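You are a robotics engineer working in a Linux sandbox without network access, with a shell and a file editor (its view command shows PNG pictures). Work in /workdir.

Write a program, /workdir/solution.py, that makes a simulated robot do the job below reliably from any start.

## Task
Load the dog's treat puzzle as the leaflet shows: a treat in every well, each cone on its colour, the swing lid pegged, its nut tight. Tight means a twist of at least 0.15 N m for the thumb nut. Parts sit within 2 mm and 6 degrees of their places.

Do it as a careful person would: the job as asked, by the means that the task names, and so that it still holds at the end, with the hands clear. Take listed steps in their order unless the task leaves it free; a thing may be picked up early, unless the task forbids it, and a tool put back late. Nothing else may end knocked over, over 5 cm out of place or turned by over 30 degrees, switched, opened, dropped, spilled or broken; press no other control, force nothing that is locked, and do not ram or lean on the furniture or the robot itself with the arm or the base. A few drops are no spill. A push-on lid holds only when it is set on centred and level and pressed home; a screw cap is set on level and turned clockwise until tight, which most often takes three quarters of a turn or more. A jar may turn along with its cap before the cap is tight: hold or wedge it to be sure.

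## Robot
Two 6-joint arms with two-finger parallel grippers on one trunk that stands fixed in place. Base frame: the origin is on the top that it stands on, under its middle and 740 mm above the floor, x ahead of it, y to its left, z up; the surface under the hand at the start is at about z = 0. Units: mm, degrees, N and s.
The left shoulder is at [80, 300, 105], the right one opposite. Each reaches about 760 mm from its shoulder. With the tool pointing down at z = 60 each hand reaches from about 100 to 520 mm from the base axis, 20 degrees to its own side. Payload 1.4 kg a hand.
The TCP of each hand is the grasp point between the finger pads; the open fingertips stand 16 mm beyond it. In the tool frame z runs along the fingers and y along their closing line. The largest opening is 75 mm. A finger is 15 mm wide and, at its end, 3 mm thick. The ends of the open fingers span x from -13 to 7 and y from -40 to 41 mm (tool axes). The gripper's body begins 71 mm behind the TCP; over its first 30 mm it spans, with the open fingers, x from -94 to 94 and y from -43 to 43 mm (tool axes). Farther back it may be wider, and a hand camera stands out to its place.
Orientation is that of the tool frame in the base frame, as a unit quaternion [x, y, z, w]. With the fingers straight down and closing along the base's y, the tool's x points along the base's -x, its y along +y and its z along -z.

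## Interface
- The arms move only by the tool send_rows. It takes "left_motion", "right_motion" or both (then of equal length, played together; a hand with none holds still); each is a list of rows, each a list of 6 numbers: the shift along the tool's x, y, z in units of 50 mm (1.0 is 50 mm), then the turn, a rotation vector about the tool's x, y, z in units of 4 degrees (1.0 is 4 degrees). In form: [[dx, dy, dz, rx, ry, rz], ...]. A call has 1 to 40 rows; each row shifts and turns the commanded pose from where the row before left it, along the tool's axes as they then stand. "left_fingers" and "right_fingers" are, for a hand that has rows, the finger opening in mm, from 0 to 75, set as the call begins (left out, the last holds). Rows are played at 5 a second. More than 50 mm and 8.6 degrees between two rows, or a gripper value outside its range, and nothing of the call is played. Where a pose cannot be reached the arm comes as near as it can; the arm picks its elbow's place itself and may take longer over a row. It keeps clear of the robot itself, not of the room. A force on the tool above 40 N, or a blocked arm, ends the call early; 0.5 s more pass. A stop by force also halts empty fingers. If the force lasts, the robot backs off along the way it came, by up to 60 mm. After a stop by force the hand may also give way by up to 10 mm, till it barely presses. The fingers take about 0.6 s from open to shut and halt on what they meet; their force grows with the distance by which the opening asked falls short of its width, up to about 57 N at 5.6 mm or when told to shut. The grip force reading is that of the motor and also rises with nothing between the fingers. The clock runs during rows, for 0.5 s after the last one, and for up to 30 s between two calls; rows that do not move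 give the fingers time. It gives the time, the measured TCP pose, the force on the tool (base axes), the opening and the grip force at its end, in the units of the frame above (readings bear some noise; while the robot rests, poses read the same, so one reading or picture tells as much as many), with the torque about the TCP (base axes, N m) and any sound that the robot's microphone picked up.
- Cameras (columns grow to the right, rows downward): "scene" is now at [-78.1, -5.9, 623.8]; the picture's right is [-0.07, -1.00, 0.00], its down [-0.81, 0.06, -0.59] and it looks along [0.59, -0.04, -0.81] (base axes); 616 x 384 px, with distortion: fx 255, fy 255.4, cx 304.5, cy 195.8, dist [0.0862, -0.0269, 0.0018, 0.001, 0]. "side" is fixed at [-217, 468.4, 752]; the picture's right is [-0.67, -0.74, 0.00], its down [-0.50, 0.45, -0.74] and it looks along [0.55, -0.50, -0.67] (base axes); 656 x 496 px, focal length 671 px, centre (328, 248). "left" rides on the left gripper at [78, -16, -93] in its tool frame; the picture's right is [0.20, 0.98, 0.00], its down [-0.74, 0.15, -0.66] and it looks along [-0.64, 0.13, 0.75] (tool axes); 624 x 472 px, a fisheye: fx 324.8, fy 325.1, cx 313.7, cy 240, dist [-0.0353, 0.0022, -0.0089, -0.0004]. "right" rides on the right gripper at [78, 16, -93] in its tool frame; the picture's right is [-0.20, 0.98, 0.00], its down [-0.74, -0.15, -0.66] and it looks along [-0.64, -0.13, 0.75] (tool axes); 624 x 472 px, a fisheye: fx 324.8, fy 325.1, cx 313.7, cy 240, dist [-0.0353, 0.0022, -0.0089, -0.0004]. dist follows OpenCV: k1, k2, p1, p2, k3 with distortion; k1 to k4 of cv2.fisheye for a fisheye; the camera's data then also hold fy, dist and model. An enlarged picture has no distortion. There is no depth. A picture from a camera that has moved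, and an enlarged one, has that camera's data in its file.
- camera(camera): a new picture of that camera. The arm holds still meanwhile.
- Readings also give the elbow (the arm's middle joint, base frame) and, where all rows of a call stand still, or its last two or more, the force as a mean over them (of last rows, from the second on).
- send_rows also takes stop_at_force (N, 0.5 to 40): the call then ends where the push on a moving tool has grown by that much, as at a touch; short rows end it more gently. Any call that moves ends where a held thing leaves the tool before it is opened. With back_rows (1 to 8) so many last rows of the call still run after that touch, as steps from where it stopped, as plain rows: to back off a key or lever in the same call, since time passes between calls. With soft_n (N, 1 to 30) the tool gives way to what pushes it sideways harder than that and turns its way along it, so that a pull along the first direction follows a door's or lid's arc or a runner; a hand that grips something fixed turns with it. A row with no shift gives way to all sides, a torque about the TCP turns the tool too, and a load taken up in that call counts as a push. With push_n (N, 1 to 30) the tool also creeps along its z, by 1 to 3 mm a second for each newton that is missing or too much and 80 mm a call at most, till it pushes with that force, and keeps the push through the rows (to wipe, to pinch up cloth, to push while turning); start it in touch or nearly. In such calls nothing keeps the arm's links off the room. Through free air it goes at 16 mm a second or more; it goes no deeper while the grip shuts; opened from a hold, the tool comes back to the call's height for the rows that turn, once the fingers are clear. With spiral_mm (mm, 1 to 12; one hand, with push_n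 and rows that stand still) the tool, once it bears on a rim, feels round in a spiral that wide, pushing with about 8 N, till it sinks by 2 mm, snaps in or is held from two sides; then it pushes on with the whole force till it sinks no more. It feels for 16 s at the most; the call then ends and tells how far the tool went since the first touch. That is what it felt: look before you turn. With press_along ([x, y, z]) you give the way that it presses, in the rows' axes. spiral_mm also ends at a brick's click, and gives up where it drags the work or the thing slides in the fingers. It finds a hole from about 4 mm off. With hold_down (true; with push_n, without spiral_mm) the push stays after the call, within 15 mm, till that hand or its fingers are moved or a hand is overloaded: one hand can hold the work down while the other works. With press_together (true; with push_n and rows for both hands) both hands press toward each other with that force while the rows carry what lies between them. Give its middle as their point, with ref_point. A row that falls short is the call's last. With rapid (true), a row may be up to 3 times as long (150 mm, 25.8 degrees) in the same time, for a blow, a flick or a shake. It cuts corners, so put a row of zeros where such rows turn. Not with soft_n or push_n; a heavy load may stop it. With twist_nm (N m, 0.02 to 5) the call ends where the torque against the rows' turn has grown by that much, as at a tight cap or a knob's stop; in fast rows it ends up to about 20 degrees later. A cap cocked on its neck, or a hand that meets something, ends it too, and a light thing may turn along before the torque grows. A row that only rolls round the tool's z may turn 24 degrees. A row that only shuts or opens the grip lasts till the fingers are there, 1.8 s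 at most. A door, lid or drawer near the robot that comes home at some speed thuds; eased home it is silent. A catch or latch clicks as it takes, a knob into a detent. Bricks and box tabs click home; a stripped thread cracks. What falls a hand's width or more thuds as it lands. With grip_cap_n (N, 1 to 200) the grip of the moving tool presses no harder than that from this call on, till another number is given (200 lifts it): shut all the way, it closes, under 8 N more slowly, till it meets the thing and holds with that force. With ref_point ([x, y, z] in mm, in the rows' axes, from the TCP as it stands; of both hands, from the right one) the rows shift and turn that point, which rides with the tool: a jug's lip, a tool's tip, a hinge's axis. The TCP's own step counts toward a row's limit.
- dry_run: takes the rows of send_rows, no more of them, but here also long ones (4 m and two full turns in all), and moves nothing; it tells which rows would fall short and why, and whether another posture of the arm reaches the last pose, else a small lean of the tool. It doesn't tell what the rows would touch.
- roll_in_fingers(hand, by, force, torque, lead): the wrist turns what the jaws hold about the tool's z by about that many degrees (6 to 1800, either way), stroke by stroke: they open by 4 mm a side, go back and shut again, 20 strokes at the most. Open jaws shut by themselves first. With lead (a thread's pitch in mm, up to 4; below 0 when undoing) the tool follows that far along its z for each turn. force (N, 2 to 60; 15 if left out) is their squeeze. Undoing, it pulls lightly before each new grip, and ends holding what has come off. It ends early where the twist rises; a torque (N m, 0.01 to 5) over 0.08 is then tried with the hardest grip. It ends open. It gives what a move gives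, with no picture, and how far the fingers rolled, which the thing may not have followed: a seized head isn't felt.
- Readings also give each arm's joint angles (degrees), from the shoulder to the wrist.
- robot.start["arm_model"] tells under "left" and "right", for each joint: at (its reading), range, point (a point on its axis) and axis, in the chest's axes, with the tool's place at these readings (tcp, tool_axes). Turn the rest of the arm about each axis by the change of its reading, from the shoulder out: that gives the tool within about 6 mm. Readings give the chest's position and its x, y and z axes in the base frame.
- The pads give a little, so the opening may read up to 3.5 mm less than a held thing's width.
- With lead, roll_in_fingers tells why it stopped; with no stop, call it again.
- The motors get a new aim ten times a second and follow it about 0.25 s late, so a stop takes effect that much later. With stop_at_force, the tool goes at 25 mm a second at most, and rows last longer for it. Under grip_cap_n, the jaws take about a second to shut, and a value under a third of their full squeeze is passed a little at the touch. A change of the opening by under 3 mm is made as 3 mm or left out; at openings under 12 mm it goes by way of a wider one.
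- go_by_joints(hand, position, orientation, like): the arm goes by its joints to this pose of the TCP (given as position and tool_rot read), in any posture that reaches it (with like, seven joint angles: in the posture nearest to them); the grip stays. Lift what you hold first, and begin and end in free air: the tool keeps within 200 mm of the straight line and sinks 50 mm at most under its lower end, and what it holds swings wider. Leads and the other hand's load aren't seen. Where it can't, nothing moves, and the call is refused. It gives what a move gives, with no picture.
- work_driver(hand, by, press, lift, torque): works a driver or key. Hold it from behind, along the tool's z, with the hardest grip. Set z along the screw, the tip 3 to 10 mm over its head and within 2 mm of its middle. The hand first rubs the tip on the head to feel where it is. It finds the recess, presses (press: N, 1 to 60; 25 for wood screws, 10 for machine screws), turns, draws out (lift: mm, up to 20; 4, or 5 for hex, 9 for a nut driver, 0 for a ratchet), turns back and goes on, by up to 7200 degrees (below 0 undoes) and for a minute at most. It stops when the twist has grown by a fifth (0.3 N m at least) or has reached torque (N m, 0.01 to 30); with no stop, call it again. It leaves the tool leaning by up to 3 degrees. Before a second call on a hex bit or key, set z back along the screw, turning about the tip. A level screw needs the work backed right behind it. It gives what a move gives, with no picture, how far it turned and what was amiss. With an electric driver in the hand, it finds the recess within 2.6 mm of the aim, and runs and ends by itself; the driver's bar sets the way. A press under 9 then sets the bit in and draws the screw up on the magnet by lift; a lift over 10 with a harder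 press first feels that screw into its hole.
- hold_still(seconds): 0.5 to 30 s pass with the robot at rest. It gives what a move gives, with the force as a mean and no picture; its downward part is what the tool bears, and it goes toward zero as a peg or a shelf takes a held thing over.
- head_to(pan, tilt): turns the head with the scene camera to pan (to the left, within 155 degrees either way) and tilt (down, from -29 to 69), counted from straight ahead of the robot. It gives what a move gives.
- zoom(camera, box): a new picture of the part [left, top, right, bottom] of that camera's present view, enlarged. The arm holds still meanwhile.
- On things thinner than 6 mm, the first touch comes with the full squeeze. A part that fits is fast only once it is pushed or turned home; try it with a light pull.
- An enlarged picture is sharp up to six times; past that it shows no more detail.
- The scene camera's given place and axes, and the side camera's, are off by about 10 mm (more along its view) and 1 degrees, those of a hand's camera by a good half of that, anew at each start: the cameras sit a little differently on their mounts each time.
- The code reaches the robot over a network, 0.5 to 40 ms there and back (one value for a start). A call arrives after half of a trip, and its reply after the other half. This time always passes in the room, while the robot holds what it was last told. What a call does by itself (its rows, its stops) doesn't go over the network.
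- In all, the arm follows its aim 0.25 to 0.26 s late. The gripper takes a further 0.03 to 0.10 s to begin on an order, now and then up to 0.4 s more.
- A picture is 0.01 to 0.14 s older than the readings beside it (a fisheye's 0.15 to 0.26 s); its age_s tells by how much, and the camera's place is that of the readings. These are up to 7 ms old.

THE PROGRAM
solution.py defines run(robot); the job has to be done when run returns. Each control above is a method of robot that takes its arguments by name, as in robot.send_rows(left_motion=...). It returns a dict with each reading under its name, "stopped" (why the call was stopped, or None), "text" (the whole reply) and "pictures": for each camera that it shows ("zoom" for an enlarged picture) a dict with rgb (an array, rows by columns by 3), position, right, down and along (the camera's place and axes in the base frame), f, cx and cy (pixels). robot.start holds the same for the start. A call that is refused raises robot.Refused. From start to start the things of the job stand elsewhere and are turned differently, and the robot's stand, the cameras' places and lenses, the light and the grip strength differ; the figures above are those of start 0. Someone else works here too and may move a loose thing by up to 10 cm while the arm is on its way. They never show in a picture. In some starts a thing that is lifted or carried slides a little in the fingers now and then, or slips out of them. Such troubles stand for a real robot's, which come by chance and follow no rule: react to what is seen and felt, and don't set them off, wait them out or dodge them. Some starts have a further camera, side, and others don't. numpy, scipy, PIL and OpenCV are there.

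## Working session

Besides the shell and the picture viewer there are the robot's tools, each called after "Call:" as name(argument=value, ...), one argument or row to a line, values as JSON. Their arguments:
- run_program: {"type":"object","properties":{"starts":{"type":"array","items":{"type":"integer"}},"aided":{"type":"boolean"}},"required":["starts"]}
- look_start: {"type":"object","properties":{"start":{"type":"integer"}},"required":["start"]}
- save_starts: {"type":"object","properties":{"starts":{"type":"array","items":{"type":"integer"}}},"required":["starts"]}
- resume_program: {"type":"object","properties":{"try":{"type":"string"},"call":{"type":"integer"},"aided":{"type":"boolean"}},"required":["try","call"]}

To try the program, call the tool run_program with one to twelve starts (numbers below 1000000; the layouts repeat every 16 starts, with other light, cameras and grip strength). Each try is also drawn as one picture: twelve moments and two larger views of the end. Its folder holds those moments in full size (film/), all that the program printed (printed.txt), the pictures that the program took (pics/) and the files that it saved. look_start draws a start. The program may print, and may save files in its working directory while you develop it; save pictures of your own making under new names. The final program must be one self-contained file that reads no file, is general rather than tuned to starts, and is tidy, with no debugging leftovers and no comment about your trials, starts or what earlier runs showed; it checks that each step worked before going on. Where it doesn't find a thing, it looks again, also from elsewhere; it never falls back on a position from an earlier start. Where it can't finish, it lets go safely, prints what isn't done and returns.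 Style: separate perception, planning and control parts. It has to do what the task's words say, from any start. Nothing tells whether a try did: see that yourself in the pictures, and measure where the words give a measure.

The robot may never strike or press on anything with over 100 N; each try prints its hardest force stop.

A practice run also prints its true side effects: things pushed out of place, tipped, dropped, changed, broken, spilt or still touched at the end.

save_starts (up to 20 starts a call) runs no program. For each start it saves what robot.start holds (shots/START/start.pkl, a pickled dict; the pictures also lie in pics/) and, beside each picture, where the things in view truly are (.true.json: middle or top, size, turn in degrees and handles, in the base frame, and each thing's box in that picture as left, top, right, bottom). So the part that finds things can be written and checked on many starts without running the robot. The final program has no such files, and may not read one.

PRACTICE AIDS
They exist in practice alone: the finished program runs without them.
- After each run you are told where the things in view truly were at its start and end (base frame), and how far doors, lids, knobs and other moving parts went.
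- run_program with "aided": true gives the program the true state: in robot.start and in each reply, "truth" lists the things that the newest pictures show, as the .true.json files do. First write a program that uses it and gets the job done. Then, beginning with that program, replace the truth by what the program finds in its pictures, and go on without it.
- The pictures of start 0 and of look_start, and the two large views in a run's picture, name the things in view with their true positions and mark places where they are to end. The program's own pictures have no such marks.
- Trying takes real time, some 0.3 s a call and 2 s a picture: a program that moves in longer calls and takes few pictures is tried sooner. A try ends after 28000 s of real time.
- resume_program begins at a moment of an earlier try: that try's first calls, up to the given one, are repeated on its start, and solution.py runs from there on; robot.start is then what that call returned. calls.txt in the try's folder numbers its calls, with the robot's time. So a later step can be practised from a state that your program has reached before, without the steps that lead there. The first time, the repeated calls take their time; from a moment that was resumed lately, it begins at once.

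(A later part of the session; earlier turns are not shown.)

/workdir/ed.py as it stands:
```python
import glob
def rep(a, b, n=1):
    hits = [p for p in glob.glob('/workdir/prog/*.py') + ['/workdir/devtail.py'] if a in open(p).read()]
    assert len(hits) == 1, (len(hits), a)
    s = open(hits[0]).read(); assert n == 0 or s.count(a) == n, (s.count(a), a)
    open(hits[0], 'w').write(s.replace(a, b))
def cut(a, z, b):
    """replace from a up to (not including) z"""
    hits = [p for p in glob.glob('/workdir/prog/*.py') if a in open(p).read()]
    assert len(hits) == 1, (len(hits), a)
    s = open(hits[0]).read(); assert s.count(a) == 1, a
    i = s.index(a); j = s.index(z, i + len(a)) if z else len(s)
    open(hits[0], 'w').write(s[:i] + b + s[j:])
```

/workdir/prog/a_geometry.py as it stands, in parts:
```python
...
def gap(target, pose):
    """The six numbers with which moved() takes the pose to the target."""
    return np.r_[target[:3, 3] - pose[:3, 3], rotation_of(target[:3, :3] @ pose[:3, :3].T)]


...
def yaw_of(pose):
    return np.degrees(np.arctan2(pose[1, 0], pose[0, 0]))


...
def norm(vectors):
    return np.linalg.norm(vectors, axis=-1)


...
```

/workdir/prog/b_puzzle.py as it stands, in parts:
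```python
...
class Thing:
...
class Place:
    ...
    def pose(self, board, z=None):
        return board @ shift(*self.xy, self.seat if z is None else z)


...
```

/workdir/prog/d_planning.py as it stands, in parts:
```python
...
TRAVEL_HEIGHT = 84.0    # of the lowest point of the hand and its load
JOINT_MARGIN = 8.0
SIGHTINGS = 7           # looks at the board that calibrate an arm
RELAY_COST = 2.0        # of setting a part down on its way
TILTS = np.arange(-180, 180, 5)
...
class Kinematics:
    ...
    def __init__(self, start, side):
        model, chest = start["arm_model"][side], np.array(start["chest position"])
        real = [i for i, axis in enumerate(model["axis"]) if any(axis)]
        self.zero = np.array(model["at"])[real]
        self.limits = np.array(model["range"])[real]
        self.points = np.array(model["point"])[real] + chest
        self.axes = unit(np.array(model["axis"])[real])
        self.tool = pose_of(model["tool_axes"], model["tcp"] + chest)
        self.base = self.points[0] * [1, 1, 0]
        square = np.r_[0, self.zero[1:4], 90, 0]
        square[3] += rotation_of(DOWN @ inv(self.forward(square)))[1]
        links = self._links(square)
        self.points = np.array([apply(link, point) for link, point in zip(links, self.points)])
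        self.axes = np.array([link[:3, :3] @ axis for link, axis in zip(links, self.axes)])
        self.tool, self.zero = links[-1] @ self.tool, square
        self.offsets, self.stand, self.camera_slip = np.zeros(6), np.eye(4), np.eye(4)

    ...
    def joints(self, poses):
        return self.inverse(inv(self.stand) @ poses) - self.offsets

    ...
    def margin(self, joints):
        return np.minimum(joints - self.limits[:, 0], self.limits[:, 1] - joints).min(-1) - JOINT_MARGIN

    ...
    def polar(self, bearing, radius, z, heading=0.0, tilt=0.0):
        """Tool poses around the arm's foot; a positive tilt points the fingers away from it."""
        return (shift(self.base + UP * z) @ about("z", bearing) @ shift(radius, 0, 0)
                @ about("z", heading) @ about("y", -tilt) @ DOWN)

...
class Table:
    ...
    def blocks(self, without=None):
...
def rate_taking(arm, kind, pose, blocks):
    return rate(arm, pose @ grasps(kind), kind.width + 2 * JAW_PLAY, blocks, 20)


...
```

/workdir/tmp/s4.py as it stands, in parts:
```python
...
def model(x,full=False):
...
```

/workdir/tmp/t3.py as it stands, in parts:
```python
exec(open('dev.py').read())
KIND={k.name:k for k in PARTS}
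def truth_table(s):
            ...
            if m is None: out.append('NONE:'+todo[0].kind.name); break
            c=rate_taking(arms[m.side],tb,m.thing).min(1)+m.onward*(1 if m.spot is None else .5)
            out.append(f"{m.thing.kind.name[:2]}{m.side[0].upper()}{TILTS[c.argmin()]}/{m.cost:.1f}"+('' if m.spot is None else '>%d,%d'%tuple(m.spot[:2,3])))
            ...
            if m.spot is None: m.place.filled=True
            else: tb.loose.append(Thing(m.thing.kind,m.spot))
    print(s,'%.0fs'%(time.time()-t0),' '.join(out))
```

View /workdir/start0/pics/000_scene.png

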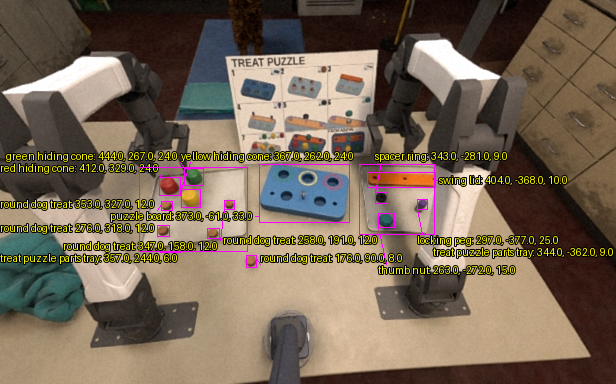

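View /workdir/start0/pics/000_side.png

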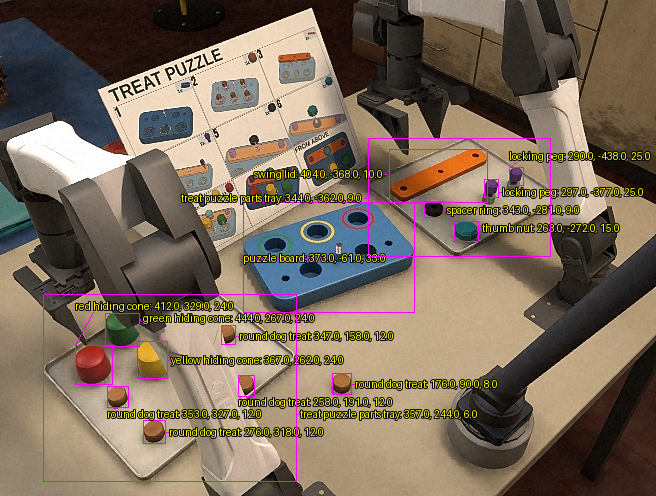

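```bash
cd /workdir && python3 - <<'E'
s=open('tmp/t3.py').read()
s=s.replace("c=rate_taking(arms[m.side],tb,m.thing).min(1)","c=rate_taking(arms[m.side],m.thing.kind,m.thing.pose,tb.blocks(m.thing)).min(1)")
s=s.replace("else: tb.loose.append(Thing(m.thing.kind,m.spot))","else: tb.loose.append(Thing(m.thing.kind,m.spot))")
s=s.replace("exec(open('dev.py').read())","exec(open('dev.py').read().replace(\"[a-z]_*.py\",\"[a-d]_*.py\"))")
open('tmp/t3.py','w').write(s)
E
(PYTHONPATH=.:$PYTHONPATH python3 tmp/t3.py 0 1 2 3 4 5 6 7 > tmp/o1.txt 2>&1 &  PYTHONPATH=.:$PYTHONPATH python3 tmp/t3.py 8 9 10 11 12 13 14 15 > tmp/o2.txt 2>&1; wait); cat tmp/o1.txt tmp/o2.txt; tail -c 100 prog/d_planning.py | od -c | tail -3
```

```text
0 20s trR0/1.1 trL0/1.4 trL5/1.8 trL5/2.2 trL0/3.5>140,0 trR0/1.3 swR0/1.6 peR0/0.8 peR5/1.8 spR0/1.2 thR0/0.4 grL5/1.2 reL0/2.3>140,0 reR0/0.3 yeL0/2.5>140,0 yeR0/0.5
1 11s trL0/1.2 trL0/1.2 trL0/1.3 trL0/1.4 trL0/1.8 swR0/3.9>110,-30 swL-5/1.4 peR10/3.0 peL-20/5.0 spL10/2.9 thR0/2.8>110,0 thL0/0.6 reL0/0.3 yeL0/0.3 grL0/0.5
2 14s trL0/1.2 trL0/1.3 trL0/1.7 trL0/2.4 trL15/4.4 swR-5/1.8 peR0/0.9 peR5/1.8 spR-5/1.2 thR-5/0.4 grL0/0.4 yeL0/0.9 reL0/2.6>140,0 reR0/0.5
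3 6s trL0/1.1 trL0/1.2 trL0/1.2 trL0/1.3 trL0/1.5 swR0/3.8>110,-30 swL-5/1.4 peR-10/2.1 peL-20/5.0 spL5/1.9 thL0/0.6 reL0/0.3 yeL0/0.3 grL0/0.4
4 4s trL0/1.2 trL0/1.2 trL0/1.3 trR0/1.6 trL10/3.3 swR0/1.6 peR0/0.8 peR5/1.7 spR0/1.1 thR10/2.8 grL0/0.4 yeL-5/0.5 reL0/1.2
5 4s trR0/1.1 trL0/1.1 trL0/1.2 trL0/1.4 trL5/2.3 swR0/1.5 peR0/0.8 peR0/1.1 spR0/1.0 thR0/0.3 yeL0/0.3 grL0/0.4 reL0/0.6
6 11s trR0/1.1 trL-5/1.5 trL0/1.9 trL10/2.6 trL0/3.6>140,0 trR0/1.2 swR0/1.5 peR0/0.8 peR-5/1.2 spR0/1.0 thL-20/5.1 grL0/0.4 yeL0/0.7 reL10/2.1
7 10s trL0/1.2 trL0/1.4 trL-5/1.5 trL0/1.9 trR-10/2.7 swR0/1.6 peR0/0.9 peR5/1.5 spR0/1.1 thL10/2.6 reL0/0.6 yeL0/1.0 grL0/2.8>140,30 grR0/0.4
8 4s trL0/1.2 trL0/1.2 trL0/1.3 trL0/2.0 trR-20/9.5 swR0/1.4 peR0/0.8 peR0/0.9 spR0/1.0 thR5/1.2 grL0/0.3 yeL0/0.3 reL0/0.4
9 15s trL0/1.2 trR0/1.3 trL0/1.5 trL0/2.0 trL0/3.6>140,60 trR0/1.2 swR0/1.5 peR0/0.9 peR0/1.1 spR0/1.2 thR0/0.6 reL0/0.5 yeL5/0.9 grL0/2.3>140,60 grR0/0.3
10 3s trL0/1.1 trL0/1.2 trL0/1.2 trL0/1.3 trL0/1.6 swR-10/2.3 peR0/1.0 peR15/3.8 spR5/1.6 thL0/0.7 grL0/0.3 yeL0/0.3 reL-5/0.6
11 8s trL0/1.2 trL0/1.2 trR10/2.7 trL10/6.5 trR-25/9.7 swR0/1.5 peR0/0.8 peR5/1.6 spR0/1.0 thR5/0.9 grL0/0.3 yeL0/0.4 reL0/0.9
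12 7s trL0/1.1 trL0/1.2 trL0/1.2 trL0/1.2 trL0/1.4 swR0/3.5>110,-30 swL0/1.2 peR10/2.5 peL-15/3.0 spL0/1.1 thL0/0.4 yeL0/0.3 grL0/0.3 reL0/0.5
13 22s trR0/1.1 trL0/1.4 trR0/2.0 trL0/3.3>140,0 trR0/1.2 trL-15/3.4 swR0/1.7 peR0/0.9 peR5/1.6 spR0/1.2 thL-20/13.5 reL0/0.9 yeL0/2.3>140,0 yeR0/0.3 grL0/2.4>140,0 grR0/0.3
14 6s trL0/1.2 trL0/1.2 trL0/1.3 trL0/1.3 trL5/2.0 swR-5/1.9 peR0/1.0 peR-15/3.0 spR-5/1.4 thR-5/0.9 grL0/0.3 yeL0/0.4 reL5/1.2
15 3s trL0/1.2 trL0/1.2 trL0/1.4 trR-20/6.1 NONE:treat swR0/1.6 peR0/0.8 peR5/1.8 spR0/1.2 thR0/0.4 grL0/0.3 yeL0/0.4 reL5/1.0
0000120   i   :       j   o   i   n   t   s   [   i   ,       5   ]   )
0000140   ]  \n  \n  \n
0000144
```

```bash
cd /workdir && cat > tmp/t4.py <<'E'
exec(open('tmp/t3.py').read().split("if __name__")[0])
for s,name in ((15,'treat'),(8,'treat'),(11,'treat'),(13,'thumb nut'),(6,'thumb nut')):
    st,arms,steps,tb=truth_table(s)
    print(s,'board',tb.board[:2,3],yaw_of(tb.board))
    for t in tb.loose:
        if t.kind.name==name:
            r={a:rate_taking(arms[a],t.kind,t.pose,tb.blocks(t)) for a in arms}
            print('  ',t.pose[:3,3],{a:(round(float(c.min()),1),TILTS[np.unravel_index(c.argmin(),c.shape)[0]], np.unravel_index(c.argmin(),c.shape)[1]) for a,c in r.items()}, [round(norm((t.pose[:3,3]-f)[:2])) for f in tb.feet])
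E
PYTHONPATH=.:$PYTHONPATH python3 tmp/t4.py
```

```text
15 board [305.  11.] 92.99999999999999
   [353. 340.   4.] {'left': (0.1, np.int64(0), np.int64(12)), 'right': (1.4, np.int64(-15), np.int64(16))} [296, 704]
   [133. 249.   0.] {'left': (7.2, np.int64(35), np.int64(14)), 'right': (3.1, np.int64(-20), np.int64(17))} [89, 554]
   [339. 395.   4.] {'left': (0.2, np.int64(0), np.int64(2)), 'right': (1.4, np.int64(-15), np.int64(2))} [295, 749]
   [365. 276.   4.] {'left': (0.1, np.int64(0), np.int64(4)), 'right': (1.5, np.int64(-15), np.int64(9))} [306, 652]
8 board [239. -91.] -162.0
   [291. 235.   4.] {'left': (0.1, np.int64(0), np.int64(23)), 'right': (2.2, np.int64(-20), np.int64(4))} [240, 583]
   [ 78. 159.   0.] {'left': (0.0, np.int64(0), np.int64(17)), 'right': (0.2, np.int64(-5), np.int64(2))} [142, 459]
   [  9. 224.   0.] {'left': (9.9, np.int64(35), np.int64(6)), 'right': (6.4, np.int64(-20), np.int64(21))} [91, 527]
   [433. 192.   0.] {'left': (0.3, np.int64(0), np.int64(11)), 'right': (2.9, np.int64(-20), np.int64(11))} [388, 617]
   [288. 195.   4.] {'left': (0.1, np.int64(0), np.int64(3)), 'right': (2.1, np.int64(-20), np.int64(10))} [251, 545]
11 board [271.  -5.] 78.0
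   [300. 221.   4.] {'left': (0.1, np.int64(0), np.int64(13)), 'right': (2.2, np.int64(-20), np.int64(18))} [253, 573]
   [141. 333.   0.] {'left': (8.3, np.int64(35), np.int64(13)), 'right': (5.5, np.int64(-25), np.int64(16))} [87, 638]
   [113. 205.   0.] {'left': (3.0, np.int64(20), np.int64(5)), 'right': (1.1, np.int64(10), np.int64(19))} [109, 508]
   [448. 394.   4.] {'left': (4.7, np.int64(10), np.int64(17)), 'right': (6.0, np.int64(-30), np.int64(5))} [399, 795]
   [349. 228.   4.] {'left': (0.1, np.int64(0), np.int64(18)), 'right': (1.6, np.int64(-15), np.int64(23))} [298, 602]
13 board [346. -93.] -17.0
   [ 147. -270.    0.] {'left': (11.3, np.int64(-20), np.int64(2)), 'right': (7.0, np.int64(35), np.int64(3))} [577, 92]
6 board [338. -79.] 173.0
   [ 138. -240.    0.] {'left': (2.5, np.int64(-20), np.int64(0)), 'right': (5.0, np.int64(30), np.int64(1))} [546, 98]
```

View /workdir/shots/15/pics/000_scene.png

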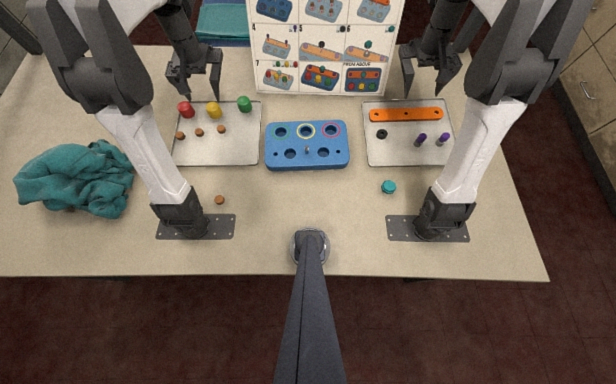

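```bash
cd /workdir && cat > tmp/t4.py <<'E'
exec(open('tmp/t3.py').read().split("if __name__")[0])
st,arms,steps,tb=truth_table(15)
a=arms['right']; print(a.limits.T, a.zero, a.points)
for r in (300,400,420,450,500,550,600,700,750):
  for tilt in (0,15,30):
    P=a.polar(60.,r,20.,0,tilt); j=a.joints(P); print(r,tilt,j,'margin %.1f'%a.margin(j),'err %.1f'%norm(gap(a.pose(j),P)[:3]))
E
PYTHONPATH=.:$PYTHONPATH python3 tmp/t4.py
```

```text
[[-148.  -88.    2.  -88.    2. -118.]
 [ 173.  118.  175.   88.  178.  118.]] [ 0.   26.58 73.93 79.49 90.    0.  ] [[  60.   -300.     64.1 ]
 [  80.   -299.93  105.  ]
 [ 198.1  -300.02  341.1 ]
 [ 449.91 -299.99  355.5 ]
 [ 489.49 -300.04  281.42]
 [ 449.92 -300.    246.17]]
300 0 [ 60.    19.83 105.59  54.58  90.    -0.01] margin 25.4 err 0.0
300 15 [ 60.     6.61 121.45  36.94  90.    -0.01] margin 43.1 err 0.0
300 30 [ 60.    -5.46 137.06  18.41  90.    -0.01] margin 29.9 err 0.0
400 0 [60.   41.61 71.77 66.62 90.   -0.01] margin 13.4 err 0.0
400 15 [60.   27.04 94.43 43.53 90.   -0.01] margin 36.5 err 0.0
400 30 [ 60.    15.52 113.94  20.55  90.    -0.01] margin 53.1 err 0.0
420 0 [60.   46.98 62.45 70.57 90.   -0.01] margin 9.4 err 0.0
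420 15 [60.   31.3  87.9  45.8  90.   -0.01] margin 34.2 err 0.0
420 30 [ 60.    19.49 108.59  21.93  90.    -0.01] margin 58.1 err 0.0
450 0 [60.   57.27 43.65 79.08 90.   -0.01] margin 0.9 err 0.0
450 15 [60.   38.11 76.93 49.97 90.   -0.01] margin 30.0 err 0.0
450 30 [60.   25.48 99.99 24.53 90.   -0.01] margin 55.5 err 0.0
500 0 [60.   73.49 13.78 92.73 90.   -0.01] margin -12.7 err 30.3
500 15 [60.   52.03 52.65 60.33 90.   -0.01] margin 19.7 err 0.0
500 30 [60.   36.01 83.53 30.47 90.   -0.01] margin 49.5 err 0.0
550 0 [60.   74.86 13.78 91.36 90.   -0.01] margin -11.4 err 78.4
550 15 [60.   72.75 13.78 78.48 90.   -0.01] margin 1.5 err 18.1
550 30 [60.   48.43 62.19 39.38 90.   -0.01] margin 40.6 err 0.0
600 0 [60.   76.03 13.78 90.2  90.   -0.01] margin -10.2 err 126.8
600 15 [60.   74.21 13.78 77.02 90.   -0.01] margin 3.0 err 66.1
600 30 [60.   73.76 13.78 62.47 90.   -0.01] margin 3.8 err 2.4
700 0 [60.   77.9  13.78 88.33 90.   -0.01] margin -8.3 err 224.2
700 15 [60.   76.5  13.78 74.72 90.   -0.01] margin 3.8 err 162.8
700 30 [60.   76.36 13.78 59.86 90.   -0.01] margin 3.8 err 99.1
750 0 [60.   78.66 13.78 87.57 90.   -0.01] margin -7.6 err 273.2
750 15 [60.   77.42 13.78 73.8  90.   -0.01] margin 3.8 err 211.5
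750 30 [60.   77.38 13.78 58.84 90.   -0.01] margin 3.8 err 147.8
```

```bash
cd /workdir && python3 - <<'E'
from ed import *
rep('''        self.limits = np.array(model["range"])[real]
''','''        self.limits = np.array(model["range"])[real]
        self.limits[2, 0] = STRAIGHT_ELBOW
''')
rep('''JOINT_MARGIN = 8.0
''','''JOINT_MARGIN = 8.0
STRAIGHT_ELBOW = 20.0   # below this angle the arm is all but stretched out
''')
E
(PYTHONPATH=.:$PYTHONPATH python3 tmp/t3.py 0 1 2 3 4 5 6 7 > tmp/o1.txt 2>&1 &  PYTHONPATH=.:$PYTHONPATH python3 tmp/t3.py 8 9 10 11 12 13 14 15 > tmp/o2.txt 2>&1; wait); cat tmp/o1.txt tmp/o2.txt
```

```text
0 19s trR0/1.1 trL0/1.4 trL5/1.8 trL5/2.2 trL0/3.5>140,0 trR0/1.3 swR0/1.6 peR0/0.8 peR5/1.8 spR0/1.2 thR0/0.4 grL5/1.2 reL0/2.3>140,0 reR0/0.3 yeL0/2.5>140,0 yeR0/0.5
1 11s trL0/1.2 trL0/1.2 trL0/1.3 trL0/1.4 trL0/1.8 swR0/3.9>110,-30 swL-5/1.4 peR10/3.0 peL-35/13.1 spL10/2.9 thR0/2.8>110,0 thL0/0.6 reL0/0.3 yeL0/0.3 grL0/0.5
2 14s trL0/1.2 trL0/1.3 trL0/1.7 trL0/2.4 trL15/4.4 swR-5/1.8 peR0/0.9 peR5/1.8 spR-5/1.2 thR-5/0.4 grL0/0.4 yeL0/0.9 reL0/2.6>140,0 reR0/0.5
3 6s trL0/1.1 trL0/1.2 trL0/1.2 trL0/1.3 trL0/1.5 swR0/3.8>110,-30 swL-5/1.4 peR-10/2.1 peR-35/14.1 spL5/1.9 thL0/0.6 reL0/0.3 yeL0/0.3 grL0/0.4
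4 4s trL0/1.2 trL0/1.2 trL0/1.3 trR0/1.6 trL10/3.3 swR0/1.6 peR0/0.8 peR5/1.7 spR0/1.1 thR10/2.8 grL0/0.4 yeL-5/0.5 reL0/1.2
5 3s trR0/1.1 trL0/1.1 trL0/1.2 trL0/1.4 trL5/2.3 swR0/1.5 peR0/0.8 peR0/1.1 spR0/1.0 thR0/0.3 yeL0/0.3 grL0/0.4 reL0/0.6
6 9s trR0/1.1 trL-5/1.5 trL0/1.9 trL10/2.6 trL0/3.6>140,0 trR0/1.2 swR0/1.5 peR0/0.8 peR-5/1.2 spR0/1.0 thL-25/6.9 grL0/0.4 yeL0/0.7 reL10/2.1
7 8s trL0/1.2 trL0/1.4 trL-5/1.5 trL0/1.9 trR-10/2.7 swR0/1.6 peR0/0.9 peR5/1.5 spR0/1.1 thL10/2.6 reL0/0.6 yeL0/1.0 grL0/2.8>140,30 grR0/0.4
8 4s trL0/1.2 trL0/1.2 trL0/1.3 trL0/2.0 trR-20/9.5 swR0/1.4 peR0/0.8 peR0/0.9 spR0/1.0 thR5/1.2 grL0/0.3 yeL0/0.3 reL0/0.4
9 14s trL0/1.2 trR0/1.3 trL0/1.5 trL0/2.0 trL0/3.6>140,60 trR0/1.2 swR0/1.5 peR0/0.9 peR0/1.1 spR0/1.2 thR0/0.6 reL0/0.5 yeL5/0.9 grL0/2.3>140,60 grR0/0.3
10 3s trL0/1.1 trL0/1.2 trL0/1.2 trL0/1.3 trL0/1.6 swR-10/2.3 peR0/1.0 peR15/3.8 spR5/1.6 thL0/0.7 grL0/0.3 yeL0/0.3 reL-5/0.6
11 8s trL0/1.2 trL0/1.2 trR10/2.7 trL10/6.5 trL35/15.7 swR0/1.5 peR0/0.8 peR5/1.6 spR0/1.0 thR5/0.9 grL0/0.3 yeL0/0.4 reL0/0.9
12 6s trL0/1.1 trL0/1.2 trL0/1.2 trL0/1.2 trL0/1.4 swR0/3.5>110,-30 swL0/1.2 peR10/2.5 peL-15/3.0 spL0/1.1 thL0/0.4 yeL0/0.3 grL0/0.3 reL0/0.5
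13 21s trR0/1.1 trL0/1.4 trR0/2.0 trL0/3.3>140,0 trR0/1.2 trL-15/3.4 swR0/1.7 peR0/0.9 peR5/1.6 spR0/1.2 thR35/13.5 reL0/0.9 yeL0/2.3>140,0 yeR0/0.3 grL0/2.4>140,0 grR0/0.3
14 5s trL0/1.2 trL0/1.2 trL0/1.3 trL0/1.3 trL5/2.0 swR-5/1.9 peR0/1.0 peR-15/3.0 spR-5/1.4 thR-5/0.9 grL0/0.3 yeL0/0.4 reL5/1.2
15 6s trL0/1.2 trL0/1.2 trL0/1.4 trR30/11.0 NONE:treat swR0/1.6 peR0/0.8 peR5/1.8 spR0/1.2 thR0/0.4 grL0/0.3 yeL0/0.4 reL5/1.0
```

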